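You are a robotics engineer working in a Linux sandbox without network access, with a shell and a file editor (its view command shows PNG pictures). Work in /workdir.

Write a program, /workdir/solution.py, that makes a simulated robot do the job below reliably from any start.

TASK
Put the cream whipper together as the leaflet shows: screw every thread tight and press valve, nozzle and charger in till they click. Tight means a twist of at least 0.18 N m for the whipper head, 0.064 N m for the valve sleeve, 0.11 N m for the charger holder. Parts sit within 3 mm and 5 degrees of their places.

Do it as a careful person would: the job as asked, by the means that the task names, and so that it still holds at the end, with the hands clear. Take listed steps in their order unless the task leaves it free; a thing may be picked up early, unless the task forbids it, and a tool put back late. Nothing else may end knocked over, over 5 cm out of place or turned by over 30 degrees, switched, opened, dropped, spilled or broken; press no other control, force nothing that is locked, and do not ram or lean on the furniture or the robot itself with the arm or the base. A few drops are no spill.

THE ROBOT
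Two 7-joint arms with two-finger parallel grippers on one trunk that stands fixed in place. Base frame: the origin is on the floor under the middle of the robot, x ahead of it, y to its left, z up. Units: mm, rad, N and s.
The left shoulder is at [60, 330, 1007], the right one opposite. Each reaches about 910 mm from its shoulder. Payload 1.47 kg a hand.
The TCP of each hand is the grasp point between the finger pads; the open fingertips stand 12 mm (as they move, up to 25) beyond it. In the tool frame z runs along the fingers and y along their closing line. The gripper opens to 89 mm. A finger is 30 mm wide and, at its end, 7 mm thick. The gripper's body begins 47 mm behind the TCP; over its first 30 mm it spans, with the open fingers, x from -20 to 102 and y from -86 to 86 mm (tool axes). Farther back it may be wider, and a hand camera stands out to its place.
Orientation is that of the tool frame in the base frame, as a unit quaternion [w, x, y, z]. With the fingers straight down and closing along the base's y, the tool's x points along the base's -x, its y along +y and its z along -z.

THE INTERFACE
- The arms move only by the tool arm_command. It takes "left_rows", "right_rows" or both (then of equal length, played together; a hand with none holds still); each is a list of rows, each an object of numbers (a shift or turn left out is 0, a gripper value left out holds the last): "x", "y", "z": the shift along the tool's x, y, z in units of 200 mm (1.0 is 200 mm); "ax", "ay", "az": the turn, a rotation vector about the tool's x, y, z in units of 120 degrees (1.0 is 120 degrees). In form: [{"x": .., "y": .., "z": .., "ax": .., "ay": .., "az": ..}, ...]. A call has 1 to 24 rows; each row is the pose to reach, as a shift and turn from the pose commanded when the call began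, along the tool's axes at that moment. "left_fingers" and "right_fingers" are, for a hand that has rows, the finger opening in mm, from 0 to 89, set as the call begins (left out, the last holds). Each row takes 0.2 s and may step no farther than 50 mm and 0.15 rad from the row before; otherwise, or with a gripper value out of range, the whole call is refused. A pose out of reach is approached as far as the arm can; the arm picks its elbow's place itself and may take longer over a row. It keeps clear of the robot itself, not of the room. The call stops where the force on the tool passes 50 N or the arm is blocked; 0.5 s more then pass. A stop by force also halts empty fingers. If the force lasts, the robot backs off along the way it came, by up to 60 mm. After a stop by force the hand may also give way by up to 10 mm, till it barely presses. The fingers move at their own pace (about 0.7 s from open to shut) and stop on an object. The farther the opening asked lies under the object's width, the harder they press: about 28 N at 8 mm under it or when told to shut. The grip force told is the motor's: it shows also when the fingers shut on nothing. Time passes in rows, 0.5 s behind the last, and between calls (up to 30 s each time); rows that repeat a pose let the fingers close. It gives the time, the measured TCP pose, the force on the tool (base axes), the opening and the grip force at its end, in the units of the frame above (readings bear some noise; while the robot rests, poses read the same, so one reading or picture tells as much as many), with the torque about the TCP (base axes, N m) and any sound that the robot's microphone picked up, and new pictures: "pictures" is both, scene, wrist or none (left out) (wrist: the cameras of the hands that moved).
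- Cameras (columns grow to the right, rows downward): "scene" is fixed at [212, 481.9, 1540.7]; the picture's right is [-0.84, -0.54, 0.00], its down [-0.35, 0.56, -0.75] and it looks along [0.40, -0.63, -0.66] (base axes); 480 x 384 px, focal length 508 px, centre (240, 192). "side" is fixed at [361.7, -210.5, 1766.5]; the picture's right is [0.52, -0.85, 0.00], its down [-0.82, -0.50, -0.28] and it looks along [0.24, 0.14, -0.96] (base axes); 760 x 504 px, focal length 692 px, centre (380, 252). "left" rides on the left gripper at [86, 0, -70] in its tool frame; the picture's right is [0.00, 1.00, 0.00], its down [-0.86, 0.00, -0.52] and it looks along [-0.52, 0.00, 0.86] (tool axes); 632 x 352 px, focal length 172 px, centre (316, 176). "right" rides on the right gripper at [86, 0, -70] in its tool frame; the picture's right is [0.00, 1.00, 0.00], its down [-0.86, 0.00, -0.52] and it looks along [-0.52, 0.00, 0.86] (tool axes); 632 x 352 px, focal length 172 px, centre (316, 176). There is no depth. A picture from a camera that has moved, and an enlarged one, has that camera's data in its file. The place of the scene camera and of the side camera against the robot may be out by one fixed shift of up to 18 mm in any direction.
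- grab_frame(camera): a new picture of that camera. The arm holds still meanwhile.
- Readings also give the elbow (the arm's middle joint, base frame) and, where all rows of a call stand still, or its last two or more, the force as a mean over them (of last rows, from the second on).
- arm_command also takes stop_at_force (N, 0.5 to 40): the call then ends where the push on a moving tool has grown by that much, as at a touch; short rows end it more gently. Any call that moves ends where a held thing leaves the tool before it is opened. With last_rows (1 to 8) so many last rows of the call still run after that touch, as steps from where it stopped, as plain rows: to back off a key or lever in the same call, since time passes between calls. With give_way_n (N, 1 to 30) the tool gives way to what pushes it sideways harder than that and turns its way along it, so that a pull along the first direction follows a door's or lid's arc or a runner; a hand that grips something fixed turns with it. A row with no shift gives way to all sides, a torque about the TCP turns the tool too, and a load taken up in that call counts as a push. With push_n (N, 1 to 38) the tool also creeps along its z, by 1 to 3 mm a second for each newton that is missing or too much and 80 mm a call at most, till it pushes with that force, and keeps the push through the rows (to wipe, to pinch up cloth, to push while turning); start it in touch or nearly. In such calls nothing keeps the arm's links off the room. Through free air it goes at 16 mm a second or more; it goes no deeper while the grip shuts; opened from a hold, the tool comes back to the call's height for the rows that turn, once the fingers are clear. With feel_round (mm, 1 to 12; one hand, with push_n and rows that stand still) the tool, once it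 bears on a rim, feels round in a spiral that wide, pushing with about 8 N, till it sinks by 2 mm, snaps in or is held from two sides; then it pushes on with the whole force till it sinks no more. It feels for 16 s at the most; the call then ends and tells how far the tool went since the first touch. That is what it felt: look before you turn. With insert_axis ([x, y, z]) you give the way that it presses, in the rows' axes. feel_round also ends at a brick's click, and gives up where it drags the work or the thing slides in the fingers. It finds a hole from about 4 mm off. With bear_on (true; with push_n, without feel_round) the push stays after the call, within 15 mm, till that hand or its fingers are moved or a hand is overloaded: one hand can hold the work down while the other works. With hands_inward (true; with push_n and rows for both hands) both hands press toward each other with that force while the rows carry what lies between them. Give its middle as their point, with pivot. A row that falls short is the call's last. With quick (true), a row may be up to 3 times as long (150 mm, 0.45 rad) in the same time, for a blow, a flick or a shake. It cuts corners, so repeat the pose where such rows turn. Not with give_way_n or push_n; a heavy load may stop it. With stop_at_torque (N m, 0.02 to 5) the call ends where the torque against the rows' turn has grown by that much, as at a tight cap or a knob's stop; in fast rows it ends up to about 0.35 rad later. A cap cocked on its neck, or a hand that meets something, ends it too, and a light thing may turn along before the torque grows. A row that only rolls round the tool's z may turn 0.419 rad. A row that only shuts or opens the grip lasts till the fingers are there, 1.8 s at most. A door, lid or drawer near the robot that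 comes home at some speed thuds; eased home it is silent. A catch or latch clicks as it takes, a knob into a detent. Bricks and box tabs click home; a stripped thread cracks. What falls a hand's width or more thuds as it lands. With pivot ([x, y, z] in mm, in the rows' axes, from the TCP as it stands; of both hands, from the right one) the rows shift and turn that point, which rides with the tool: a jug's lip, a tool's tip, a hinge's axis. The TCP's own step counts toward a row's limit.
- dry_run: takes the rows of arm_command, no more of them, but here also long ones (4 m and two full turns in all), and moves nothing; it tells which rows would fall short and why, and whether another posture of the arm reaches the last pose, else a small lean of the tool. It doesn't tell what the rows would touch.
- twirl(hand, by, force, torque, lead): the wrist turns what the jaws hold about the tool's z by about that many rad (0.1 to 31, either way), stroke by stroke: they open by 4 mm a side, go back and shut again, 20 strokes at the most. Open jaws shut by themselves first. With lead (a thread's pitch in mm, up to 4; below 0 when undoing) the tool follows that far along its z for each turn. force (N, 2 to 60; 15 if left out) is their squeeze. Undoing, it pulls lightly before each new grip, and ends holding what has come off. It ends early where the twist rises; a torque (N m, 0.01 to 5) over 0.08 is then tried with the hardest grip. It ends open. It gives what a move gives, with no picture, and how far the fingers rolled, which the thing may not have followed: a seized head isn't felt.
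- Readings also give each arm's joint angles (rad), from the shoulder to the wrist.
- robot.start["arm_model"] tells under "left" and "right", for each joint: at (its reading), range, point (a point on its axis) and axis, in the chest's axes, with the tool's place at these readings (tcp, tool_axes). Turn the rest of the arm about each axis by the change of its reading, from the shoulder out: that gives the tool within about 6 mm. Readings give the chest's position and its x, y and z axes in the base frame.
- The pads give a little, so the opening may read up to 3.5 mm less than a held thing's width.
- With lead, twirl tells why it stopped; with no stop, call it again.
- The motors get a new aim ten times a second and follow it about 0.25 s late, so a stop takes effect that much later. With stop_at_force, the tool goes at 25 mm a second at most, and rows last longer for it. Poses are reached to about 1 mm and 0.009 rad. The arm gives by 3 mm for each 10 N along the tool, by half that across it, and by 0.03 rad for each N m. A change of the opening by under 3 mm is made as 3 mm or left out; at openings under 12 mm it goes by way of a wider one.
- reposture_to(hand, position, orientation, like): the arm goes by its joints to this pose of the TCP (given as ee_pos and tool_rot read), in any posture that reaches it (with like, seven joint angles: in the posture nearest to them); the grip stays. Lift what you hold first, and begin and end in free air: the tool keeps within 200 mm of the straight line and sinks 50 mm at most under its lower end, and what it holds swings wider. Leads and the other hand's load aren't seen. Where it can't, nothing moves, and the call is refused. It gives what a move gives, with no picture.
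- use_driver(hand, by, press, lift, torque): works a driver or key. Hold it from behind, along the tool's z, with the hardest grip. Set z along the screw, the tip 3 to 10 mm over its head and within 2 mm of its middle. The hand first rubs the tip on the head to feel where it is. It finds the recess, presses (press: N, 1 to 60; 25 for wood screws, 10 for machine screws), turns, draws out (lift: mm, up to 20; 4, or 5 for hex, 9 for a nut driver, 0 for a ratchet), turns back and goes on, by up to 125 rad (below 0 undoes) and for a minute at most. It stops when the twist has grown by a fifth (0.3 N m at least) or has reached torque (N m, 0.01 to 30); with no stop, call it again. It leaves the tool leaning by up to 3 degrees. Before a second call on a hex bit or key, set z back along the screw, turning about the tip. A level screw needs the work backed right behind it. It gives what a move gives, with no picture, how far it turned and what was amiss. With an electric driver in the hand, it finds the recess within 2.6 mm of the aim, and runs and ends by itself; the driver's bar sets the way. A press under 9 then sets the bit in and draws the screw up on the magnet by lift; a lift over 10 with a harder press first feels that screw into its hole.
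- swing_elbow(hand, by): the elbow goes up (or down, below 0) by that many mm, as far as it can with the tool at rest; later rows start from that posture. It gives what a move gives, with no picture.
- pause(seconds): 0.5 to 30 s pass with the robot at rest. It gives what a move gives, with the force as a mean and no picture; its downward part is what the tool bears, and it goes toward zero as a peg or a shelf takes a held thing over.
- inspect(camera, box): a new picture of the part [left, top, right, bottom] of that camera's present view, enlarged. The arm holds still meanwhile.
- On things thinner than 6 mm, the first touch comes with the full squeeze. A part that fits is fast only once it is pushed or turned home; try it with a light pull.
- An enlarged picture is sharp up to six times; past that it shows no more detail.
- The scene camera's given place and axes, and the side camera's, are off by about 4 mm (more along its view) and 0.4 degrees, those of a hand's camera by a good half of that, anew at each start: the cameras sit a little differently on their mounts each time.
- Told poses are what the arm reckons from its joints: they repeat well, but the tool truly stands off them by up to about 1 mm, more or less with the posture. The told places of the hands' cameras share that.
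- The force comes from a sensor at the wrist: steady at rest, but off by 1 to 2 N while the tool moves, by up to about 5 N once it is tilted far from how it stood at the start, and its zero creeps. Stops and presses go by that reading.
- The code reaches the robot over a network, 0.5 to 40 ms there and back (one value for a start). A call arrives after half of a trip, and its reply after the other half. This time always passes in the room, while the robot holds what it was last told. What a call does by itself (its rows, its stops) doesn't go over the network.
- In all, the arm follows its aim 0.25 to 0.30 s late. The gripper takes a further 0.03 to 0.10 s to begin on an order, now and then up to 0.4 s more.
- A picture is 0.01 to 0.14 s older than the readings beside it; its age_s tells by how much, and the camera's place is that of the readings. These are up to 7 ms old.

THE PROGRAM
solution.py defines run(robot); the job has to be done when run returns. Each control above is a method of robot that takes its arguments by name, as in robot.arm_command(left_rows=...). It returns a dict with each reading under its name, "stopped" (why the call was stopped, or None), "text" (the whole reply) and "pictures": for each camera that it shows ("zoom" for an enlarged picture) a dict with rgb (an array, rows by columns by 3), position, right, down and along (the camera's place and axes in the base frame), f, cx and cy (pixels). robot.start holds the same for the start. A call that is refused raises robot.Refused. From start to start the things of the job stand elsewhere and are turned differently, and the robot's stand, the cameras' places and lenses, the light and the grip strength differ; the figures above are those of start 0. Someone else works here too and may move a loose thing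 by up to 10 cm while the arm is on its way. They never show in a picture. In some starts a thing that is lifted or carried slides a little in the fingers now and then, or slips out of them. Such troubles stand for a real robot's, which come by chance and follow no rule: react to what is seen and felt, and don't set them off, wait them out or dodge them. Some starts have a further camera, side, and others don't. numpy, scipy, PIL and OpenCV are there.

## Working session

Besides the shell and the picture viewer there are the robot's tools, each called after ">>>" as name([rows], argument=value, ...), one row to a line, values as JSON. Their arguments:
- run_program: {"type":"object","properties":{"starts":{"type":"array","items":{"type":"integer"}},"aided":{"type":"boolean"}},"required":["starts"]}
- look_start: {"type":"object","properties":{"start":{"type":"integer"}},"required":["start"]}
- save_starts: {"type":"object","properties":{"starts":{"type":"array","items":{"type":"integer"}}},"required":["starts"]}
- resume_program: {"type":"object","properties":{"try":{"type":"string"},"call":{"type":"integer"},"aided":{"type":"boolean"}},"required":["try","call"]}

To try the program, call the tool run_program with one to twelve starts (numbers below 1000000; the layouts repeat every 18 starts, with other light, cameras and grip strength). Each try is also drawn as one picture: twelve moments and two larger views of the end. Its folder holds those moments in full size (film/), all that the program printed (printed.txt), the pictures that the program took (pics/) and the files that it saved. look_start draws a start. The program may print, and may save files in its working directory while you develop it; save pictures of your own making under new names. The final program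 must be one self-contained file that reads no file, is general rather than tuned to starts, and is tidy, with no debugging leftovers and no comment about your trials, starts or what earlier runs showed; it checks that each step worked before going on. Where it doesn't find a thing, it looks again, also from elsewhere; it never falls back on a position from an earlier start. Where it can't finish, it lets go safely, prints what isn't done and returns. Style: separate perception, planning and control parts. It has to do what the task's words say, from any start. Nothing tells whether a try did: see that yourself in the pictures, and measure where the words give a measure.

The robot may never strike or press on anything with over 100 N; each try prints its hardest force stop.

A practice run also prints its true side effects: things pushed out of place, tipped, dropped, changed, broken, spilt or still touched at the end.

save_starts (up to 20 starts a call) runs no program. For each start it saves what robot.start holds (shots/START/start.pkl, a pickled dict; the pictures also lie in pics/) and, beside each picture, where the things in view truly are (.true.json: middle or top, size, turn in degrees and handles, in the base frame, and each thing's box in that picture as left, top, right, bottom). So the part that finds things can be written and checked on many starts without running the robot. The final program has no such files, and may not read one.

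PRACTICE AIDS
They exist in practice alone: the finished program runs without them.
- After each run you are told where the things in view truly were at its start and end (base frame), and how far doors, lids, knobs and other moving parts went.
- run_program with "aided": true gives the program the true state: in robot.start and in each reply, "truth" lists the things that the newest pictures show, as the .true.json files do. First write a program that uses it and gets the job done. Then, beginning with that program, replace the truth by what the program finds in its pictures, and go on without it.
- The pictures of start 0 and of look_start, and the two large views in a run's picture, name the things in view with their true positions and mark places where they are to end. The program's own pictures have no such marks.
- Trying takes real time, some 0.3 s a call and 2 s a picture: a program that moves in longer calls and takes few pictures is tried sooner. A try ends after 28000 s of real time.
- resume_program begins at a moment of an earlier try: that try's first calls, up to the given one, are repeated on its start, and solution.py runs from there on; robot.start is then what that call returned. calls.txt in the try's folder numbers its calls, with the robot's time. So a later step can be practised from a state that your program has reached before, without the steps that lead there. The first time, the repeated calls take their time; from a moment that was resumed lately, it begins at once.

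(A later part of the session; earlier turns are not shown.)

```bash
cd /workdir && cat src/f_plan.py src/g_arm.py
```

```text
from e_kinematics import *
# ---8<---
# ============================================================================ planning: grasps, routes and places

Grip = namedtuple('Grip', 'frame width offsets depths cost')
Grasp = namedtuple('Grasp', 'tool opening width cost')
Load = namedtuple('Load', 'part held width')
GripZone = namedtuple('GripZone', 'height radius depths fitting_offsets other_offsets')
GRIP_ZONES = {
    BOTTLE: GripZone(135.0, 21.0, (16.0, 12.0), (0.0,), ()),
    SEAL: GripZone(7.0, 21.0, (3.5, 2.0), (0.0,), (-6.0, 6.0)),
    HEAD: GripZone(28.0, 28.0, (20.0, 15.0, 11.0), (0.0,), (-6.0, 6.0)),
    VALVE: GripZone(16.0, 6.8, (5.3, 4.2, 3.2), (-11.5, -13.0), (0.0, -6.0, 6.0, 12.0)),
    SLEEVE: GripZone(14.0, 11.0, (9.0, 7.0, 5.0, 3.5), (-11.5, -15.0), (0.0, -6.0, 7.0, 14.0)),
    NOZZLE: GripZone(9.0, 9.0, (7.3, 5.5, 3.8), (-9.0, -12.0), (0.0, -5.0, 6.0, 12.0)),
    CHARGER: GripZone(36.0, 9.0, (7.3, 5.5, 3.8), (0.0, 6.0, -7.0, -14.0), (14.0, 21.0, -21.0)),
    HOLDER: GripZone(37.0, 13.4, (11.0, 8.0, 5.5, 3.8), (-8.0, 0.0, 7.0, -16.0, -23.0), (16.0, 24.0))}
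SIDE_GRIP = np.array([[0.0, 0.0, -1.0], [0.0, 1.0, 0.0], [1.0, 0.0, 0.0]])
APPROACH = 45.0
WHIPPER_YAW = np.radians(-95.0)


def load_of(part, pose, grasp):
    """How a part will sit in the hand once the fingers have centred it and squared it."""
    held = grasp.tool.inverse() * pose
    by_its_ends = abs(held.z[1]) > 0.7
    anchor = part.middle if by_its_ends else GRIP_ZONES[part].height * UP
    held = held.turned(align(held.z, held.z * ([0, 1, 0] if by_its_ends else [1, 0, 1])), held(anchor))
    return Load(part, held.shifted([0.0, -held(anchor)[1], 0.0]), grasp.width)


def lift_of(part):
    return 14.0 if part is BOTTLE else 24.0


def lookout(part, tool):
    """Above and behind the pose that fits a part: the camera sees both the part and its seat."""
    behind = 90.0 * tool.z if part in SLENDER else 60.0 * tool.R[:, 0]
    return tool.shifted((SEATS[part].entry + 16.0) * UP - behind * [1, 1, 0])


class Planner:
    """Plans for one arm among obstacles."""

    def __init__(self, kinematics, room, obstacles):
        self.kinematics, self.room = kinematics, room
        self.obstacles = [(room, Pose([0, 0, 0]))] + list(obstacles)

    def gap(self, tools, opening, load=None, also=()):
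        """The room around the hand and its load at each of several poses."""
        hand = gripper(opening)
        points, margins = hand.skin, hand.margins
        if load:
            skin = load.held(load.part.skin[::3])
            points, margins = np.vstack([points, skin]), np.r_[margins, np.zeros(len(skin))]
        return clearance(np.array([tool(points) for tool in tools]), margins, self.obstacles + list(also))

    def posture(self, tool, slack=6.0):
        """Joint angles that reach a pose with the arm clear of things, or None."""
        joints = self.kinematics.inverse(tool, slack)
        if joints is None:
            return None
        _, elbow, wrist = self.kinematics.links(joints)
        line = elbow + np.linspace(0, 1, 8)[:, None] * (wrist - elbow)
        return joints if clearance(line, LINK_RADIUS, self.obstacles) > 5.0 else None

    def reaches(self, tool, back=APPROACH, slack=6.0):
        """Whether the arm reaches a pose straight from some way behind it, with some slack before it is stretched."""
        near = self.posture(tool, slack)
        far = self.posture(tool * Pose([0, 0, -back]), slack) if back and near is not None else near
        return far is not None and np.abs(near - far).max() < 0.6 and abs(near[6]) < 2.85 and near[5] > 0

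    # ------------------------------------------------------------------------ grasps

    @staticmethod
    def side_grips(part, pose, for_fitting):
        """Grips whose closing line crosses the part's axis."""
        zone = GRIP_ZONES[part]
        offsets = zone.fitting_offsets if for_fitting else sorted(zone.fitting_offsets + zone.other_offsets, key=abs)
        spins = np.arange(0.0, 2 * np.pi, np.radians(7.5)) + azimuth(UP @ pose.R)
        pitches = np.arange(-180.0, 180.0, 7.5)
        if for_fitting:
            pitches = np.array([0, -5, 5, -10, 10, -15, 15, -22] if part in SLENDER else [-90, -97, -83, -105, -75, -68])
        if part not in SLENDER:
            spins, pitches = spins[::2], pitches[np.abs(pitches + 90) < (25 if part is BOTTLE else 46)]
        pitches = np.radians(pitches)
        axes = (pose.R @ np.array([rot_z(spin) for spin in spins]) @ SIDE_GRIP)[:, None] @ np.array([rot_y(p) for p in pitches])
        lean, slope = np.arccos(np.clip(-axes[..., 2, 2], -1, 1)), np.abs(np.arcsin(np.clip(axes[..., 2, 1], -1, 1)))
        skew = np.abs(wrap(2 * pitches + (0.0 if part in SLENDER else np.pi))) / 2
        good = (lean < np.radians(50 if on_end(part, pose) else 36)) & (slope < np.radians(23))
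        return [Grip(Pose(pose(zone.height * UP), R), 2 * zone.radius, offsets, zone.depths, cost)
                for R, cost in zip(axes[good], (2.0 * lean + 4.0 * slope + 2.0 * skew)[good])]

    @staticmethod
    def end_grips(part, pose):
        """Grips of a lying part from end to end."""
        grips, depths = [], (part.radius - 2.5, 3.0)
        for closing, lean in itertools.product((pose.z, -pose.z), np.radians([0.0, 12.0, -12.0, 24.0, -24.0])):
            along = turn(lean * closing) @ unit(closing[2] * closing - UP)
            frame = Pose(pose(part.middle), np.stack([np.cross(closing, along), closing, along], 1))
            grips.append(Grip(frame, part.length, (0.0, -6.0, 6.0, -10.0, 10.0), depths, 1.0 + 2.0 * abs(lean)))
        return grips

    def is_open(self, grasp, part, pose, spare):
        """Whether the open hand gets to a grasp with room to spare on both sides of the fingers."""
        path = [grasp.tool * Pose([0, 0, -back]) for back in (0.0, 15.0, APPROACH)]
        return (self.gap(path, grasp.opening + 2 * spare).min() > 1.0
                and self.gap(path, grasp.opening, also=[(part, pose)]).min() > 1.0
                and self.gap([grasp.tool.shifted(lift_of(part) * UP)], grasp.width)[0] > 1.0)

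    def grasps(self, part, pose, for_fitting, failed=()):
        """Grasps of a part that are free and within reach, the best first; those like failed ones come later."""
        grips, options = self.side_grips(part, pose, for_fitting), []
        if part in SLENDER and not for_fitting and abs(pose.z[2]) < 0.4:
            grips += self.end_grips(part, pose)
        for frame, width, offsets, depths, cost in grips:
            if self.reaches(frame * Pose([-offsets[0], 0.0, -18.0])):
                cost += 0.1 * abs(wrap(azimuth(frame.R[:, 0]) - azimuth(frame.p - self.kinematics.shoulder)))
                for (i, offset), (j, depth) in itertools.product(enumerate(offsets), enumerate(depths)):
                    tool = frame * Pose([-offset, 0.0, depth - finger_tip(width)])
                    doubt = sum(np.linalg.norm(tool.p - old.p) < 5.0 and np.trace(tool.R.T @ old.R) > 2.97 for old in failed)
                    options += [(Grasp(tool, width + 2 * gap, width, cost + 0.25 * i + 0.35 * j + doubt + extra), spare)
                                for gap, spare, extra in ((6.5, 2.0, 0.0), (4.0, 1.5, 0.3), (2.5, 0.3, 1.0))]
        done = set()
        for grasp, spare in sorted(options, key=lambda option: option[0].cost):
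            if grasp.tool in done or self.gap([grasp.tool], grasp.width)[0] < 1.0:
                done.add(grasp.tool)
            elif self.is_open(grasp, part, pose, spare) and self.reaches(grasp.tool):
                done.add(grasp.tool)
                yield grasp

    def takes_easily(self, part, rest):
        """Whether a part resting there could be taken for fitting from straight above, with room to spare."""
        zone = GRIP_ZONES[part]
        bearings = [azimuth(rest.z)] if part in SLENDER else azimuth(rest.R[:, 1]) + np.array([0.0, np.pi])
        for R in map(tool_axes, bearings):
            back = [zone.fitting_offsets[0], 0.0, finger_tip(2 * zone.radius) - zone.depths[-1]]
            tool = Pose(rest(zone.height * UP) - R @ back, R)
            path = [tool * Pose([0, 0, -lift]) for lift in (8.0, APPROACH + 25.0)]
            if self.reaches(tool, APPROACH + 25.0, 25.0) and self.gap(path, 2 * zone.radius + 22.0).min() > 8.0:
                return True
        return False

    def release(self, load, rest):
        """The tool's pose and opening for laying its load down in a resting pose, or None.

        A load that sits too far askew in the fingers is set on its edge, to settle by itself.
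        """
        tool, opening, skin = rest * load.held.inverse(), min(load.width + 12.0, 89.0), load.part.skin
        if load.part in SLENDER:
            tool = tool.turned(turn(rest.z * np.arctan2(np.cross(UP, tool.z) @ rest.z, -tool.z[2])), rest.p)
        lean = turn_vector(align(tool.z, -UP))
        tool = tool.turned(turn(max(np.linalg.norm(lean) - 0.8, 0.0) * unit(lean)), rest(load.part.middle))
        tool = tool.shifted((rest(skin)[:, 2].min() - (tool * load.held)(skin)[:, 2].min()) * UP)
        if self.reaches(tool):
            for height in (0.7, 3.0, 6.0, 10.0):
                raised = tool.shifted(height * UP)
                if min(self.gap([raised], width)[0] for width in (load.width, opening + 4.0)) > 1.2:
                    return Grasp(raised, opening, load.width, height)
        return None

    def fitting_pose(self, load, whipper):
        """The tool's pose that holds its load at its seat, or None."""
        part, held = load.part, load.held
        upright = align(held.z, UP)
        if part is HEAD:
            bearing = azimuth(upright[:, 1]) + np.pi / 2 + WHIPPER_YAW + 0.15 - azimuth(upright @ held.R[:, 0])
        else:
            bearing = azimuth(-whipper.R[:, 0]) if part in SLENDER else 0.7
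        for turned in np.radians([0.0, -12.0, 12.0, -25.0, 25.0, -40.0, 40.0]):
            R = rot_z(bearing + turned - np.pi / 2 - azimuth(upright[:, 1])) @ upright
            tool = Pose(whipper(SEATS[part].place.p) - R @ held.p, R)
            lowest = tool.shifted((SEATS[part].entry if part is SEAL else 0.0) * UP)
            watch = lookout(part, tool)
            if (self.reaches(tool, 0.0) and self.reaches(watch, 0.0) and self.gap([watch], load.width, load)[0] > 10.0
                    and min(self.gap([lowest], load.width + extra)[0] for extra in (0.0, 12.0)) > 0.5):
                return tool
        return None

    # ------------------------------------------------------------------------ looking

    def viewpoint(self, target, size, aside, distances):
        """A pose from which the camera sees a thing of some size from above and somewhat aside, or None."""
        radial = azimuth(target - self.kinematics.shoulder)
        tries = itertools.product(distances, (1.0, 0.5), (0.15, 0.5, -0.15), (0.3, 0.65, 0.0), (0.0, 0.9, -0.9))
        for distance, share, short, lean, twist in tries:
            ray = unit(UP + share * aside - short * heading(radial))
            R = tool_axes(radial + twist, lean)
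            tool = Pose(target + distance * ray - R @ CAMERA_MOUNT.p, R)
            seen = (tool * CAMERA_MOUNT).local(target)
            sight = target + np.arange(size + 20.0, distance, 15.0)[:, None] * ray
            if (-0.7 < seen[1] / seen[2] < -0.05 and abs(seen[0] / seen[2]) < 0.9 and self.reaches(tool, 0.0)
                    and clearance(sight, 12.0, self.obstacles) > 0 and self.gap([tool], 89.0)[0] > 15.0):
                return tool
        return None

    # ------------------------------------------------------------------------ routes

    def stance(self, tool, joints):
        """A pose as place, lean and bearing; the bearing counts on from where the wrist can turn."""
        lean = turn_vector(align(-UP, tool.z))
        usual = azimuth(tool.p - self.kinematics.shoulder) - joints[6] * self.kinematics.signs[6]
        return np.r_[tool.p, lean, usual + wrap(azimuth(turn(-lean) @ tool.R[:, 0]) - usual)]

    @staticmethod
    def leg(start, end, step):
        """The poses between two stances."""
        span = end - start
        count = int(np.ceil(max(np.linalg.norm(span[:3]) / step, (np.linalg.norm(span[3:6]) + abs(span[6])) / 0.14, 1)))
        stances = start + np.arange(1, count + 1)[:, None] / count * span
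        return [Pose(s[:3], turn(s[3:6]) @ tool_axes(s[6])) for s in stances]

    def waypoints(self, start, goal):
        """Stances through which a route may lead."""
        low, high = sorted((start[2], goal[2]))
        across = np.arange(min(start[1], goal[1]) - 110.0, max(start[1], goal[1]) + 130.0, 70.0)
        places = [start[:2], goal[:2], *itertools.product(self.room.front + np.arange(-40.0, 290.0, 40.0), across)]
        heights = np.unique(np.round([low, low + 28.0, low + 75.0, high + 20.0, max(high + 70.0, 1070.0)]))
        turns = np.unique(np.round([start[3:], goal[3:], np.r_[0, 0, 0, goal[6]], np.r_[0, 0, 0, start[6]]], 2), axis=0)
        return np.array([np.r_[place, height, axes] for place in places for height in heights for axes in turns])

    def route(self, tool, joints, goal, opening, load=None):
        """Legs, as pairs of stances, from a pose to a goal; a load is kept low and over the table. None if no way."""
        final = self.kinematics.inverse(goal)
        if final is None:
            return None
        nodes = np.array([self.stance(tool, joints), self.stance(goal, final)])
        ends, end_margins = nodes[:, :3], np.minimum(self.gap([tool, goal], opening, load) - 0.7, 9.0)

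        def are_clear(poses):
            near_end = np.linalg.norm(np.array([pose.p for pose in poses])[:, None] - ends, axis=-1) < 70.0
            return self.gap(poses, opening, load) > np.where(near_end, end_margins, 9.0).min(axis=1)

        def is_free(a, b):
            poses = self.leg(a, b, 14.0)
            if not (are_clear(poses[::-4]).all() and are_clear(poses).all()):
                return False
            postures = [self.posture(pose, 1.0) for pose in poses[::-2]]
            return all(q is not None and q[5] > 0 for q in postures) and np.all(np.abs(np.diff(postures, axis=0)) < 0.9)

        if (not load or abs(goal.p[2] - tool.p[2]) < 30.0) and is_free(*nodes):
            return [nodes]
        nodes = np.vstack([nodes, self.waypoints(*nodes)])
        span = nodes[:, None].astype(np.float32) - nodes[None].astype(np.float32)
        cost = np.linalg.norm(span[..., :3], axis=-1) + 70.0 * np.linalg.norm(span[..., 3:], axis=-1)
        risk = 1 + (nodes[:, 2] - nodes[:, 2].min()) / 50.0 + 6.0 * ramp(self.room.inset(nodes), 50.0, 0.0)
        careful = load and shortest_way(nodes, cost * (risk[:, None] + risk[None]) / 2 + 60.0, is_free)
        return careful or shortest_way(nodes, cost + 60.0, is_free)


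def shortest_way(nodes, cost, is_free):
    """The cheapest chain of free legs from the first node to the second; legs are checked only when they count."""
    usable, queue, reached = {1: True}, [(cost[0, 1], 0.0, 0, None)], {}
    for _ in range(6000):
        if not queue:
            break
        _, spent, node, parent = heapq.heappop(queue)
        if node in reached:
            continue
        if parent is not None:
            if node not in usable:
                usable[node] = is_free(nodes[node], nodes[node])
            if not (usable[node] and is_free(nodes[parent], nodes[node])):
                continue
        reached[node] = parent
        if node == 1:
            legs = []
            while reached[node] is not None:
                legs.insert(0, nodes[[reached[node], node]])
                node = reached[node]
            return legs
        for other in [1, *np.argsort(cost[node] + 1.3 * cost[:, 1])]:
            if other not in reached and usable.get(other, True):
                total = spent + cost[node, other]
                heapq.heappush(queue, (total + (other != 1) * 1.3 * cost[other, 1], total, other, node))
    return None


Site = namedtuple('Site', 'place hold body')
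HOLD_APPROACH = 75.0


def hold_pose(place, bearing):
    """The left hand round the bottle's waist, leaning down, with its camera underneath."""
    R = tool_axes(bearing, np.radians(68.0), np.pi)
    return Pose(np.r_[place[:2], TABLE + 89.0] - 13.0 * R[:, 2], R)


def hold_path(hold):
    """From free air down to the hold."""
    far = hold * Pose([0, 0, -190.0])
    return [far.shifted(80.0 * UP), far, hold * Pose([0, 0, -HOLD_APPROACH]), hold]


def site_at(place, left):
    """The best way for the left arm's planner to steady a bottle at a place, or None."""
    radial = azimuth(place - left.kinematics.shoulder)
    for turned in np.radians([12.0, 18.0, -12.0, 24.0, -18.0]):
        path = hold_path(hold_pose(place, radial + turned))
        postures = [left.posture(tool, 8.0) for tool in path]
        if (all(q is not None and q[5] < 0 for q in postures) and np.ptp([q[6] for q in postures]) < 1.0
                and left.gap(path, 85.0).min() > 2.0):
            body = arm_body(left.kinematics, postures[-1], path[-1], 62.0, ARM_BERTH + 12.0)
            return Site(np.r_[place[:2], TABLE], path[-1], body)
    return None


def crowding(site):
    """The room that the bottle, the hand that steadies it and the hand that works on it take up."""
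    column = Shape('column', Lathe('steel', [(0, 52), (140, 52)]))
    return site.body[:1] + [(gripper(85.0), site.hold * Pose([0, 0, -HOLD_APPROACH])), (column, Pose(site.place))]


def choose_site(left, parts):
    """Where to build the whipper: well inside the table, to the right, and in the way of few parts."""
    room, best = left.room, (np.inf, None)
    for inset, y in itertools.product(np.arange(85.0, 170.0, 15.0), np.arange(-440.0, -150.0, 15.0)):
        site = site_at(np.array([room.front + inset, y, TABLE]), left)
        if site:
            gaps = np.array([clearance(pose(part.skin), 0.0, crowding(site)) for part, pose in parts])
            cost = 2.0 * np.sum(gaps < 8.0) + np.sum(1 - np.clip(gaps, 0, 30) / 30) + abs(inset - 125.0) / 30.0 + y / 120.0
            best = min(best, (cost, site), key=lambda entry: entry[0])
    return best[1]


def resting_places(part, near, room, board, obstacles):
    """Free level resting poses for a part, on the table or the board, the nearest first."""
    grid = level_grid((room.front + 150.0, room.left - 420.0), (130.0, 400.0), 20.0, TABLE).reshape(-1, 3)
    options = []
    for yaw in np.radians([0.0, 45.0, 90.0, -45.0, -90.0, 135.0]):
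        R = align(UP, heading(yaw)) if part in SLENDER else rot_z(yaw - np.pi / 2)
        rest = Pose(part.radius * UP - R @ part.middle if part in SLENDER else 0 * UP, R)
        skins = grid[:, None] + rest(part.surface(12.0))
        beyond_board = np.max(np.abs(board.local(skins)[..., :2]) - BOARD.solids[0].half[:2], axis=-1)
        on_board, inset = beyond_board.max(axis=1) < -12.0, room.inset(skins).min(axis=1)
        gap = clearance(skins + (10.0 * on_board[:, None, None] + 14.0) * UP, 0.0, obstacles)
        apart = clearance(skins, 0.0, [(shape, pose) for shape, pose in obstacles if shape in PARTS])
        good = (on_board | (beyond_board.min(axis=1) > 15.0)) & (inset > 28.0) & (gap > 13.0) & (apart > 26.0)
        risk = np.linalg.norm(grid - near, axis=1) + 200.0 * ramp(inset, 80.0, 25.0) + 60.0 * on_board + 10.0 * abs(yaw)
        options += [(risk[i], rest.shifted(grid[i] + 10.0 * on_board[i] * UP)) for i in np.flatnonzero(good)]
    return [rest for _, rest in sorted(options, key=lambda option: option[0])]
from f_plan import *
# ---8<---
# ============================================================================ control: one arm

class Setback(Exception):
    """A step went wrong in a way that a fresh look and another try may mend."""


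class Arm:
    """Moves one arm to absolute poses and takes pictures with its hand camera."""

    def __init__(self, robot, side, readings):
        self.robot, self.side, self.readings = robot, side, readings
        chest = Pose(readings['chest position'], np.array(readings['chest axes']).T)
        self.kinematics = Kinematics(readings['arm_model'][side], chest)
        self.mount, self.wood = CAMERA_MOUNT, None
        self.aim, self.load, self.sounds = self.pose, None, []

    def reading(self, name):
        return np.array(self.readings[f'{self.side}_{name}'], float)

    @property
    def pose(self):
        return Pose(self.reading('ee_pos'), Rotation.from_quat(np.roll(self.reading('tool_rot'), -1)).as_matrix())

    @property
    def opening(self):
        return float(self.reading('grip_width'))

    @property
    def joints(self):
        return self.reading('joint angles')

    def has_hold(self):
        return self.reading('grip_force') > 1.0 and self.opening > 5.0

    def body(self):
        return arm_body(self.kinematics, self.joints, self.pose, self.opening)

    def call(self, name, **arguments):
        try:
            reply = getattr(self.robot, name)(**arguments)
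        except self.robot.Refused as reason:
            raise Setback(f'{name} was refused: {reason}') from None
        self.readings.update(reply)
        self.sounds += re.findall('[a-z]+', str(reply.get('heard') or ''))
        return reply

    # ------------------------------------------------------------------------ moving

    def follow(self, poses, fingers=None, **options):
        """Play poses as the rows of one call."""
        start, rows = self.aim, []
        for pose in poses:
            step = start.inverse() * pose
            values = np.r_[step.p / 200.0, turn_vector(step.R) / np.radians(120.0)]
            rows.append(dict(zip(('x', 'y', 'z', 'ax', 'ay', 'az'), values.tolist())))
        options[f'{self.side}_rows'] = rows
        if fingers is not None:
            options[f'{self.side}_fingers'] = float(np.clip(fingers, 0.0, 89.0))
        reply = self.call('arm_command', **options)
        self.aim = poses[-1]
        strayed = np.linalg.norm(self.aim.p - self.pose.p) > 1.8 + 0.4 * np.linalg.norm(self.reading('force'))
        if "on the row's line" in str(reply['stopped']):
            way = unit(self.aim.p - start.p)
            self.aim = Pose(start.p + (self.pose.p - start.p) @ way * way, self.aim.R)
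        elif reply['stopped'] or 'push_n' in options or strayed:
            self.aim = self.pose
        elif len(poses) > 2:
            self.aim = self.aim.shifted(0.25 * (self.pose.p - self.aim.p))
        return reply

    def play(self, poses, fingers=None, **options):
        """Play any number of poses, until a stop; a load that has only slid in the fingers is carried on."""
        alarms = 0
        while True:
            batch = poses[:24]
            reply, done = self.follow(batch, fingers, **options), len(batch)
            if 'left the tool' in str(reply['stopped']) and (self.has_hold() or not self.load) and alarms < 5:
                gaps = [np.linalg.norm(pose.p - self.aim.p) + 150.0 * np.linalg.norm(pose.R - self.aim.R) for pose in batch]
                done, alarms = int(np.argmin(gaps)), alarms + 1
            elif reply['stopped'] or done == len(poses):
                return reply
            poses = poses[done:]

    def move(self, goal, step=25.0, fingers=None, **options):
        """Go straight to a pose."""
        start, twist = self.aim, turn_vector(goal.R @ self.aim.R.T)
        count = int(np.ceil(max(np.linalg.norm(goal.p - start.p) / step, np.linalg.norm(twist) / 0.14, 1.0)))
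        shares = np.arange(1, count + 1) / count
        return self.play([Pose(start.p + k * (goal.p - start.p), turn(k * twist) @ start.R) for k in shares],
                         fingers, **options)

    def go(self, goal, step=25.0, fingers=None):
        """Go straight to a pose through free air."""
        self.expect_free(self.move(goal, step, fingers))

    def expect_free(self, reply):
        if reply['stopped']:
            raise Setback(reply['stopped'].split(';')[0])
        if self.load and not self.has_hold():
            raise Setback(f'the {self.load.part.name} has slipped out of the fingers')

    def touch(self, goal, force=4.0, step=2.0):
        """Creep toward a pose until something is felt; gives the distance that is left."""
        reply = self.move(goal, step, stop_at_force=force)
        if reply['stopped'] and 'as much as was asked' not in reply['stopped']:
            self.expect_free(reply)
        return float(np.linalg.norm(goal.p - self.aim.p))

    def reposture(self, goal):
        """Go to a pose by the joints, ending with the elbow up."""
        joints = self.kinematics.inverse(goal)
        if joints is None:
            raise Setback('a pose is out of reach')
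        reply = self.call('reposture_to', hand=self.side, position=goal.p.tolist(), like=joints.tolist(),
                          orientation=np.roll(Rotation.from_matrix(goal.R).as_quat(), 1).tolist())
        self.aim = self.pose if reply['stopped'] else goal
        self.expect_free(reply)

    def grip(self, opening):
        return self.follow([self.aim], opening)

    def spread(self, opening):
        """Set the empty fingers; small changes go by way of a wider opening."""
        if 0.6 < abs(self.opening - opening) < 3.5:
            self.grip(opening + 7.0 if opening < 80.0 else opening - 7.0)
        if abs(self.opening - opening) > 0.6:
            self.grip(opening)

    def twist(self):
        """The torque that resists a clockwise turn about the vertical, as a mean of several readings."""
        return float(np.mean([self.call('pause', seconds=0.5)[f'{self.side}_ft_torque'][2] for _ in range(3)]))

    # ------------------------------------------------------------------------ looking

    def picture(self, box):
        return self.call('inspect', camera=self.side, box=[float(edge) for edge in box])['pictures']['zoom']

    def view(self, picture):
        return View(picture, self.pose.p, self.opening, self.mount, self.wood)

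    def look(self, point, field=260.0):
        """An enlarged picture centred on a point, about field mm wide there."""
        q = (self.pose * self.mount).local(point)
        half = FRAME_SIZE / np.clip(FRAME_SIZE[0] * np.linalg.norm(q) / (FOCAL_LENGTH * field), 1.0, 6.0) / 2
        centre = np.clip(FRAME_SIZE / 2 + FOCAL_LENGTH * q[:2] / max(q[2], 1.0), half, FRAME_SIZE - half)
        return self.view(self.picture(np.r_[centre - half, centre + half]))

    def panorama(self):
        """The upper middle of the camera's view, joined from nine enlarged pictures."""
        size = FRAME_SIZE / 4.4
        corners = [np.array([FRAME_SIZE[0] / 2 + (i - 1.5) * size[0], j * size[1]]) for j in range(3) for i in range(3)]
        whole = self.picture(np.r_[0, 0, FRAME_SIZE])
        return self.view(stitch(whole, [self.picture(np.r_[corner, corner + size]) for corner in corners]))

    def calibrate(self):
        """Learn the camera's colour cast from the table ahead and its place from the open fingers."""
        self.spread(89.0)
        self.mount, self.wood = CAMERA_MOUNT, None
        self.wood = self.view(self.picture(np.r_[0, 0, FRAME_SIZE])).wood
        views = [self.look(self.pose([0.0, side * 44.5, 5.0]), 112.0) for side in (1, -1)]
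        self.mount, share = calibrate_mount(views)
        return share > 0.6
```

```bash
cd /workdir && cat src/h_cell.py
```

```text
from g_arm import *
# ---8<---
# ============================================================================ control: the two arms and what they know

PARKS = {'left': Pose([330.0, 330.0, 1120.0], tool_axes(0.0, 0.2)),
         'right': Pose([330.0, -400.0, 1120.0], tool_axes(0.0, 0.2))}
LOOKOUTS = {'left': [Pose([440.0, 130.0, 1155.0], tool_axes(0.0, 0.45)), Pose([480.0, 30.0, 1130.0], tool_axes(0.0, 0.7))],
            'right': [Pose([x, y, z], tool_axes(bearing, lean)) for x, y, z, bearing, lean in
                      ((455, -180, 1155, 0.0, 0.55), (455, 120, 1155, 0.0, 0.55),
                       (580, -400, 1155, 0.6, 0.4), (580, -30, 1130, 0.0, 0.15))]}


class Cell:
    """The two arms and what is known of the table before them."""

    def __init__(self, robot):
        readings = dict(robot.start)
        self.left, self.right = Arm(robot, 'left', readings), Arm(robot, 'right', readings)
        self.room = self.board = self.site = None
        self.poses = {}
        self.fitted = [BOTTLE]
        self.steadying = False
        self.calibrated, self.examined, self.fast = set(), set(), set()
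        self.failed_grasps = {part: [] for part in PARTS}
        self.used_places = {part: [] for part in PARTS}
        self.empty_places = {part: [] for part in PARTS}
        self.attempts = dict.fromkeys(PARTS, 0)

    def other(self, arm):
        return self.left if arm is self.right else self.right

    def note(self, part, pose):
        """Record where a part is; what is fitted to the bottle goes with it."""
        self.poses[part] = pose
        if part is BOTTLE:
            self.poses.update({member: pose * SEATS[member].place for member in self.fitted})

    def forget(self, part):
        """Give up a part's place as mistaken, so that the next search looks elsewhere first."""
        self.empty_places[part].append(self.poses.pop(part)(part.middle))
        self.examined.discard(part)

    def seat(self, part):
        return self.poses[BOTTLE] * SEATS[part].place

    def loose(self):
        return [part for part in PARTS if part not in self.fitted]

    def may_lie(self, part, points):
        """Which points are on the table and not where a close look has just missed a part."""
        apart = [np.linalg.norm((points - place)[..., :2], axis=-1) > 30.0 for place in self.empty_places[part]]
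        return np.all([self.room.may_hold(points)] + apart, axis=0)

    def things(self, *without):
        return [(part, pose) for part, pose in self.poses.items() if part not in without]

    def obstacles(self, *without):
        return [(BOARD, self.board)] + self.things(*without)

    def planner(self, arm, *without):
        """A planner among the known things and the other arm, which is taken as parked unless it steadies the bottle."""
        other = self.other(arm)
        park = PARKS[other.side]
        body = other.body() if self.steadying else arm_body(other.kinematics, other.kinematics.inverse(park), park, 89.0)
        return Planner(arm.kinematics, self.room, self.obstacles(*without) + body)

    def travel(self, arm, goal):
        """Take a hand to a pose by a free way, with the other arm out of it."""
        if not self.steadying and goal is not PARKS[arm.side]:
            self.park(self.other(arm))
        legs = self.planner(arm).route(arm.aim, arm.joints, goal, arm.opening, arm.load)
        if legs is None:
            raise Setback('there is no free way for the hand')
        poses = []
        for leg in legs:
            poses += Planner.leg(*leg, 25.0 if arm.load else 45.0)
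            poses.append(poses[-1])
        arm.expect_free(arm.play(poses[:-1]))
        if np.linalg.norm(arm.pose.p - goal.p) > 6.0 or np.linalg.norm(turn_vector(arm.pose.R.T @ goal.R)) > 0.08:
            raise Setback('the hand fell short of its goal')
        if not arm.load:
            self.straighten(arm)

    def straighten(self, arm):
        """Rows let the posture drift: bring the elbow back over the arm, if the hand has room to sway meanwhile."""
        if abs(arm.joints[2]) > 0.8:
            arm.call('swing_elbow', hand=arm.side, by=300.0)
        joints = arm.kinematics.inverse(arm.aim)
        if joints is not None and np.abs(joints - arm.joints).max() > 0.3:
            sway = [arm.kinematics.forward(arm.joints + share * (joints - arm.joints)) for share in (0.25, 0.5, 0.75)]
            if self.planner(arm).gap(sway, arm.opening).min() > 14.0:
                with contextlib.suppress(Setback):
                    arm.reposture(arm.aim)

    def park(self, arm):
        park = PARKS[arm.side]
        if np.linalg.norm(arm.aim.p - park.p) > 10.0:
            if self.room:
                self.travel(arm, park)
            arm.reposture(park)

    def unsteady(self):
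        """Take the left hand off the bottle and park it, once the right hand is out of its way."""
        if self.steadying:
            with contextlib.suppress(Setback):
                self.park(self.right)
            self.left.grip(85.0)
            for pose in hold_path(self.site.hold)[-2::-1]:
                if pose.p[2] > self.left.aim.p[2]:
                    self.left.go(pose)
            self.left.reposture(PARKS['left'])
            self.steadying = False


# ============================================================================ control: looking

SURE, PLAUSIBLE, FAINT = 0.75, 0.52, 0.38


def calibrate(cell, arm):
    for pose in LOOKOUTS[arm.side]:
        if arm not in cell.calibrated:
            look_out(cell, arm, pose)
            if arm.calibrate():
                cell.calibrated.add(arm)
    if arm not in cell.calibrated:
        raise Setback(f'the {arm.side} camera does not show its fingers')


def look_out(cell, arm, pose):
    if cell.room:
        cell.travel(arm, pose)
    else:
        cell.park(cell.other(arm))
    arm.reposture(pose)


def survey(cell):
    """Look over the whole table, from more and more sides, until every part is found."""
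    cell.unsteady()
    calibrate(cell, cell.right)
    views, missing = [], [part for part in (BOTTLE, HEAD, SEAL, HOLDER, CHARGER, SLEEVE, NOZZLE, VALVE) if part not in cell.poses]
    for pose in LOOKOUTS['right']:
        look_out(cell, cell.right, pose)
        views.append(cell.right.panorama())
        if len(views) < 2:
            continue
        if cell.room is None:
            cell.room, cell.board = find_room(views)
        centre = np.array([cell.room.front + 150.0, cell.room.left - 400.0])
        for part in missing:
            if part not in cell.poses:
                found = locate(part, views, centre, np.array([190.0, 450.0]), functools.partial(cell.may_lie, part),
                               cell.things())
                if found and found[0].support > (FAINT if pose is LOOKOUTS['right'][-1] else SURE):
                    cell.note(part, found[0].pose)
        if len(cell.poses) == len(PARTS):
            return
    cell.empty_places = {part: [] for part in PARTS}
    raise Setback('not found: ' + ', '.join(part.name for part in PARTS if part not in cell.poses))


def find_room(views):
    front, left = find_table(views)
    scale, leaflet = find_back_row(views, front, left)
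    board = find_board(views, np.array([front + 140.0, left - 330.0]), np.array([80.0, 260.0]))
    return Room(front, left, scale, leaflet), board


def viewpoints(cell, arm, part, distances):
    """Poses that show a part from two sides, and a lying holder from one end too; the nearest first."""
    planner, target = cell.planner(arm), cell.poses[part](part.middle)
    outward = unit((target - arm.kinematics.shoulder) * [1, 1, 0])
    poses = [planner.viewpoint(target, part.span, side * np.cross(UP, outward), distances) for side in (-0.6, 0.6)]
    along = cell.poses[part].z @ outward
    if part is HOLDER and abs(along) > 0.6 and all(poses):
        poses.append(planner.viewpoint(target, part.span, -0.6 * np.sign(along) * cell.poses[part].z, distances))
    return sorted(filter(None, poses), key=lambda pose: np.linalg.norm(pose.p - arm.aim.p))


def best_eye(cell, part):
    """The arm whose camera gets the better view of a part."""
    for distances in ((200.0, 245.0, 300.0), (370.0, 450.0)):
        for arm in [cell.right] if cell.steadying else [cell.right, cell.left]:
            if len(viewpoints(cell, arm, part, distances)) >= 2:
                return arm
    return cell.right


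def blockers_of(cell, part):
    """The things that may hide a part."""
    middle = cell.poses[part](part.middle)
    near = [(other, pose) for other, pose in cell.things(part)
            if np.linalg.norm(pose(other.middle) - middle) < other.span + part.span + 0.6 * other.length]
    if SCALE.distance(cell.room.scale.local(middle)) < part.span + 10.0:
        near.append((SCALE, cell.room.scale))
    return near + (cell.left.body()[:1] if cell.steadying else [])


def examine(cell, part, arm=None):
    """Look at a part closely from two sides, and farther afield if it isn't there; gives the close views."""
    arm = arm or best_eye(cell, part)
    calibrate(cell, arm)
    wide = False
    for _ in range(4):
        before, views = cell.poses[part](part.middle), []
        for pose in viewpoints(cell, arm, part, (300.0, 370.0, 450.0) if wide else (200.0, 245.0, 300.0, 370.0, 450.0)):
            cell.travel(arm, pose)
            views.append(arm.look(before, 560.0 if wide else max(250.0, 3.2 * part.length)))
        sighting = recognise(cell, part, views, 140.0 if wide else 60.0) if views else None
        if sighting:
            cell.note(part, sighting.pose)
            if not wide and np.linalg.norm(sighting.pose(part.middle) - before) < 35.0:
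                refit_surroundings(cell, part, views)
                cell.examined.add(part)
                return views
        elif wide:
            break
        wide = sighting is None
    cell.forget(part)
    raise Setback(f'the {part.name} is not where it was')


def recognise(cell, part, views, reach):
    """The best sighting of a part near where it was, or None."""
    pose, blockers = cell.poses[part], blockers_of(cell, part)
    mounted = part in SLENDER and BOTTLE in cell.poses and pose.p[2] > TABLE + BOTTLE.length
    found = refine(part, [pose, cell.seat(part)] if mounted else variants(part, pose), views, blockers)
    if found[0].support < SURE or not mounted and (on_end(part, found[0].pose) or part not in cell.examined):
        found += locate(part, views, pose(part.middle), np.array([reach, reach]), cell.room.may_hold, cell.things(part))
    best = max(found, key=lambda sighting: sighting.support)
    return Sighting(seated(cell, part, best.pose, views, blockers), best.support) if best.support > PLAUSIBLE else None


def seated(cell, part, pose, views, blockers):
    """A sighted pose, corrected by the knowledge that the part rests on the table or the board."""
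    ground = [(cell.room.table, Pose([0, 0, 0])), (BOARD, cell.board)]
    for _ in range(2):
        gap = float(clearance(pose(part.skin), 0.0, ground))
        if abs(gap) > 3.0:
            break
        pose = levelled(part, pose)
        pose = pose.shifted(-clearance(pose(part.skin), 0.0, ground) * UP)
        pose = fit(part, pose, views, (2.0, 1.5), spread((3.0, 3.0, 0.01), (1e-3, 1e-3, 0.1)), blockers)
    return pose


def confirm(cell, arm, part, views):
    """A last look at a part from where the hand is, which adds to earlier views unless the part has moved."""
    pose, blockers = cell.poses[part], blockers_of(cell, part)
    view = arm.look(pose(part.middle), max(160.0, 2.8 * part.length))
    pose = fit(part, pose, views + [view], (3.0, 2.0, 1.0), spread(3.0, 1e-4 if part is BOTTLE else 0.1), blockers)
    if support(part, pose, [view], blockers) < 0.22:
        raise Setback(f'the {part.name} has moved')
    cell.note(part, seated(cell, part, pose, views + [view], blockers))


def refit_surroundings(cell, part, views):
    """Bring the board, the scale and a part's neighbours up to date from close views of it."""
    middle = cell.poses[part](part.middle)
    if BOARD.distance(cell.board.local(middle)) < 60.0:
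        cell.board = fit_level(BOARD, cell.board, views, (4.0, 2.0, 1.5), cell.things())
    if SCALE.distance(cell.room.scale.local(middle)) < 60.0:
        cell.room.scale = fit_level(SCALE, cell.room.scale, views, (4.0, 2.0, 1.5), cell.things())
    for other, pose in cell.things(part, *cell.fitted):
        if other.distance(pose.local(middle)) < part.span + 25.0:
            blockers = blockers_of(cell, other)
            sighting = refine(other, [pose], views, blockers)[0]
            if sighting.support > SURE:
                cell.note(other, seated(cell, other, sighting.pose, views, blockers))


def sight_whipper(cell, views, blockers=(), yaw_slack=0.15):
    """Bring the whipper's place and turn up to date; gives how well the views bear it out."""
    members = [(part, SEATS[part].place) for part in cell.fitted]
    body, blockers = Assembly(members), list(blockers) + (cell.left.body()[:1] if cell.steadying else [])
    slack = spread((4.0, 4.0, 0.05), (1e-3, 1e-3, yaw_slack if HEAD in cell.fitted else 1e-4))
    pose = fit(body, cell.poses[BOTTLE], views, (5.0, 3.0, 1.5), slack, blockers)
    quality = support(body, pose, views, blockers)
    if quality > 0.2:
        cell.note(BOTTLE, pose)
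    return quality


def sight_load(arm):
    """See how the load sits in the fingers now."""
    part, held = arm.load.part, arm.load.held
    view = arm.look(arm.pose(held(part.middle)), max(110.0, 2.6 * part.length))
    sighting = find_in_hand(part, held, view)
    if sighting.support < 0.2:
        raise Setback(f'the {part.name} does not show in the hand')
    arm.load = arm.load._replace(held=sighting.pose)
```

```bash
cd /workdir && cat src/i_handle.py
```

```text
from h_cell import *
# ---8<---
# ============================================================================ planning: laying the parts out

Relay = namedtuple('Relay', 'part arm grasp rest')
FAIR_COST = 1.8


def is_on_whipper(cell, part):
    """Whether a part stands on its seat, fast or not."""
    held = cell.seat(part).inverse() * cell.poses[part]
    off_centre, upright = (10.0, 0.8) if part is SEAL else (5.5, 0.94)
    return (PARTS.index(part) == len(cell.fitted) and np.hypot(*held.p[:2]) < off_centre and held.z[2] > upright
            and -7.0 < held.p[2] < max(SEATS[part].entry - 2.0, 9.0))


def crowds_site(cell, part):
    return clearance(cell.poses[part](part.skin), 0.0, crowding(cell.site)) < 8.0


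def fitting_planner(cell, part, *without):
    """The right arm's planner, and the whipper's pose, for the time when a part's turn has come."""
    whipper = cell.poses[BOTTLE] if cell.steadying or HEAD in cell.fitted else Pose(cell.site.place, rot_z(WHIPPER_YAW))
    if HEAD not in cell.fitted:
        whipper = Pose(whipper.p, rot_z(WHIPPER_YAW))
    built = [(earlier, whipper * SEATS[earlier].place) for earlier in PARTS[:PARTS.index(part)]]
    left = cell.left.body() if cell.steadying else cell.site.body
    obstacles = cell.obstacles(part, *cell.fitted, *without) + built + left
    return Planner(cell.right.kinematics, cell.room, obstacles), whipper


def fitting_grasp(cell, part):
    """The best grasp by which the right hand can take a part and fit it when its turn has come, or None."""
    planner, whipper = fitting_planner(cell, part, *PARTS[:PARTS.index(part)])
    pose = cell.poses[part]
    grasps = itertools.islice(planner.grasps(part, pose, True, cell.failed_grasps[part]), 8)
    return next((grasp for grasp in grasps if planner.fitting_pose(load_of(part, pose, grasp), whipper)), None)


def staging_place(cell, arm, load, near):
    """Where an arm can lay its load for the right hand to take; failing that, where the right hand can fetch it."""
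    part, planner = load.part, cell.planner(arm, load.part)
    obstacles = cell.obstacles(part) + crowding(cell.site)
    for taker in (fitting_planner(cell, part)[0], cell.planner(cell.right, part)):
        for rest in resting_places(part, near, cell.room, cell.board, obstacles):
            fresh = all(np.linalg.norm(rest(part.middle) - place) > 15.0 for place in cell.used_places[part])
            if fresh and planner.release(load, rest) and taker.takes_easily(part, rest):
                return rest
    return None


def plan_relay(cell, part, arms):
    """The best way to lay a part somewhere handier, or None."""
    pose, plans = cell.poses[part], []
    for arm in arms:
        grasps = cell.planner(arm, part).grasps(part, pose, False, cell.failed_grasps[part])
        for grasp in itertools.islice(grasps, 3):
            rest = staging_place(cell, arm, load_of(part, pose, grasp), pose(part.middle))
            if rest:
                plans.append(Relay(part, arm, grasp, rest))
                break
        if plans and plans[0].grasp.cost < 1.0:
            break
    return min(plans, key=lambda plan: plan.grasp.cost, default=None)


def hindering(cell, part, arms):
    """The few neighbours without which a part could be got at."""
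    pose = cell.poses[part]
    gaps = {other: clearance(pose(part.skin), 0.0, [(other, cell.poses[other])])
            for other in cell.loose() if other is not part and not is_on_whipper(cell, other)}
    near = sorted((other for other in gaps if gaps[other] < 24.0), key=gaps.get)
    for count, arm in itertools.product(range(1, len(near) + 1), arms):
        if next(cell.planner(arm, part, *near[:count]).grasps(part, pose, False), None):
            return near[:count][::-1]
    return []


def next_relay(cell, parts, arms):
    """The relay that is due so that the parts can be fitted, if any, and the parts that can't be got at."""
    stuck = []
    for part in parts:
        grasp = None if crowds_site(cell, part) and not cell.steadying else fitting_grasp(cell, part)
        if grasp is None or grasp.cost > FAIR_COST:
            plan = plan_relay(cell, part, arms)
            if plan and (grasp is None or plan.grasp.cost + 1.0 < grasp.cost):
                return plan, []
            stuck += [part] if grasp is None else []
    plans = (plan_relay(cell, other, arms) for part in stuck for other in hindering(cell, part, arms))
    return next(filter(None, plans), None), stuck


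# ============================================================================ control: picking and placing

def squeeze(part, width):
    """The opening to ask for to hold a part: the soft seal has to be squashed."""
    return 26.0 if part is SEAL else max(width - 10.0, 0.0)


def pick(cell, arm, part, grasp, views):
    """Take a part, after a last look from just before it, and lift it a little."""
    arm.spread(grasp.opening)
    cell.travel(arm, grasp.tool * Pose([0, 0, -APPROACH]))
    before = cell.poses[part]
    confirm(cell, arm, part, views)
    pose, anchor = cell.poses[part], GRIP_ZONES[part].height * UP
    swing = rot_z(turn_vector(pose.R @ before.R.T)[2])
    tool = grasp.tool.turned(swing, before(anchor)).shifted((pose(anchor) - before(anchor)) * [1, 1, 0])
    cell.failed_grasps[part].append(tool)
    arm.go(tool * Pose([0, 0, 8.0 - APPROACH]))
    if arm.touch(tool, 5.0, 3.0) > 2.0:
        raise Setback(f'the fingers met something on their way to the {part.name}')
    arm.grip(squeeze(part, grasp.width))
    if not arm.has_hold() or arm.opening > grasp.width + 3.5:
        arm.grip(grasp.opening)
        if len(cell.failed_grasps[part]) % 3 == 0:
            cell.forget(part)
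        raise Setback(f'the fingers did not close on the {part.name}')
    cell.failed_grasps[part].pop()
    cell.empty_places[part].clear()
    cell.attempts[part] = 0
    cell.fast.discard(part)
    arm.load = load_of(part, cell.poses.pop(part), grasp._replace(tool=arm.pose))
    arm.go(arm.aim.shifted(lift_of(part) * UP), 8.0)


def let_go(cell, arm, opening):
    """Open the fingers and draw the hand back."""
    part, pose = arm.load.part, arm.pose * arm.load.held
    arm.load = None
    cell.note(part, pose)
    arm.grip(opening)
    arm.go(arm.aim * Pose([0, 0, -APPROACH]), 12.0)


def put_down(cell, arm, rest):
    part = arm.load.part
    cell.used_places[part].append(rest(part.middle))
    cell.examined.discard(part)
    release = cell.planner(arm).release(arm.load, rest)
    if release is None:
        raise Setback(f'the {part.name} cannot be laid down there')
    cell.travel(arm, release.tool.shifted(lift_of(part) * UP))
    arm.touch(release.tool, 3.0, 2.0)
    let_go(cell, arm, release.opening)
    cell.note(part, rest)


def relay(cell, plan):
    part, arm = plan.part, plan.arm
    views = examine(cell, part, arm)
    plan = plan_relay(cell, part, [arm])
    if plan:
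        pick(cell, arm, part, plan.grasp, views)
        put_down(cell, arm, plan.rest)


def move_bottle(cell):
    arm, views = cell.right, examine(cell, BOTTLE, cell.right)
    grasp = next(cell.planner(arm, BOTTLE).grasps(BOTTLE, cell.poses[BOTTLE], False, cell.failed_grasps[BOTTLE]), None)
    if grasp is None:
        raise Setback('the bottle cannot be grasped')
    pick(cell, arm, BOTTLE, grasp, views)
    put_down(cell, arm, Pose(cell.site.place, (arm.pose * arm.load.held).R))


def steady_bottle(cell):
    """Close the left hand round the bottle, while the right hand's camera watches that it stays where it is."""
    left, right = cell.left, cell.right
    sight_whipper(cell, examine(cell, BOTTLE, right))
    place = cell.poses[BOTTLE].p
    site = site_at(place, Planner(left.kinematics, cell.room, cell.obstacles(*cell.fitted)))
    watch = site and Planner(right.kinematics, cell.room, cell.obstacles() + site.body).viewpoint(
        place + 90.0 * UP, 70.0, heading(-np.pi / 2), (260.0, 320.0, 400.0))
    if not watch:
        cell.site = None
        raise Setback('the left hand cannot get at the bottle')
    cell.travel(right, watch)
    left.spread(85.0)
    path = hold_path(site.hold)
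    left.reposture(path[0])
    cell.site, cell.steadying = site, True
    try:
        left.go(path[1])
        left.go(path[2])
        view = right.look(place + 70.0 * UP, 400.0)
        if sight_whipper(cell, [view]) < 0.2 or np.linalg.norm(cell.poses[BOTTLE].p - place) > 3.0:
            raise Setback('the bottle has moved')
        if left.touch(site.hold, 3.0, 4.0) > 4.0:
            raise Setback('the left hand met something on its way to the bottle')
        left.grip(45.0)
        if abs(left.opening - 2 * BOTTLE.radius) > 4.0:
            raise Setback('the left hand did not close on the bottle')
    except Setback:
        cell.unsteady()
        raise


def lay_out(cell):
    """One step toward having the bottle at its site in the left hand, and every part where the right hand gets it."""
    unseen = [part for part in cell.loose() if part not in cell.examined]
    if unseen:
        examine(cell, min(unseen, key=lambda part: cell.poses[part].p[1]))
        return
    lying = [part for part in cell.loose() if not is_on_whipper(cell, part)]
    if cell.site is None:
        left = Planner(cell.left.kinematics, cell.room, [(BOARD, cell.board)])
        cell.site = choose_site(left, [(part, cell.poses[part]) for part in lying])
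    placed = len(cell.fitted) > 1 or np.linalg.norm(cell.poses[BOTTLE].p - cell.site.place) < 12.0
    plan, stuck = next_relay(cell, [part for part in lying if placed or crowds_site(cell, part)], [cell.right, cell.left])
    if plan:
        relay(cell, plan)
    elif not placed:
        move_bottle(cell)
    elif lying and lying[0] in stuck:
        cell.forget(lying[0])
        raise Setback(f'the {lying[0].name} cannot be grasped')
    else:
        steady_bottle(cell)
```

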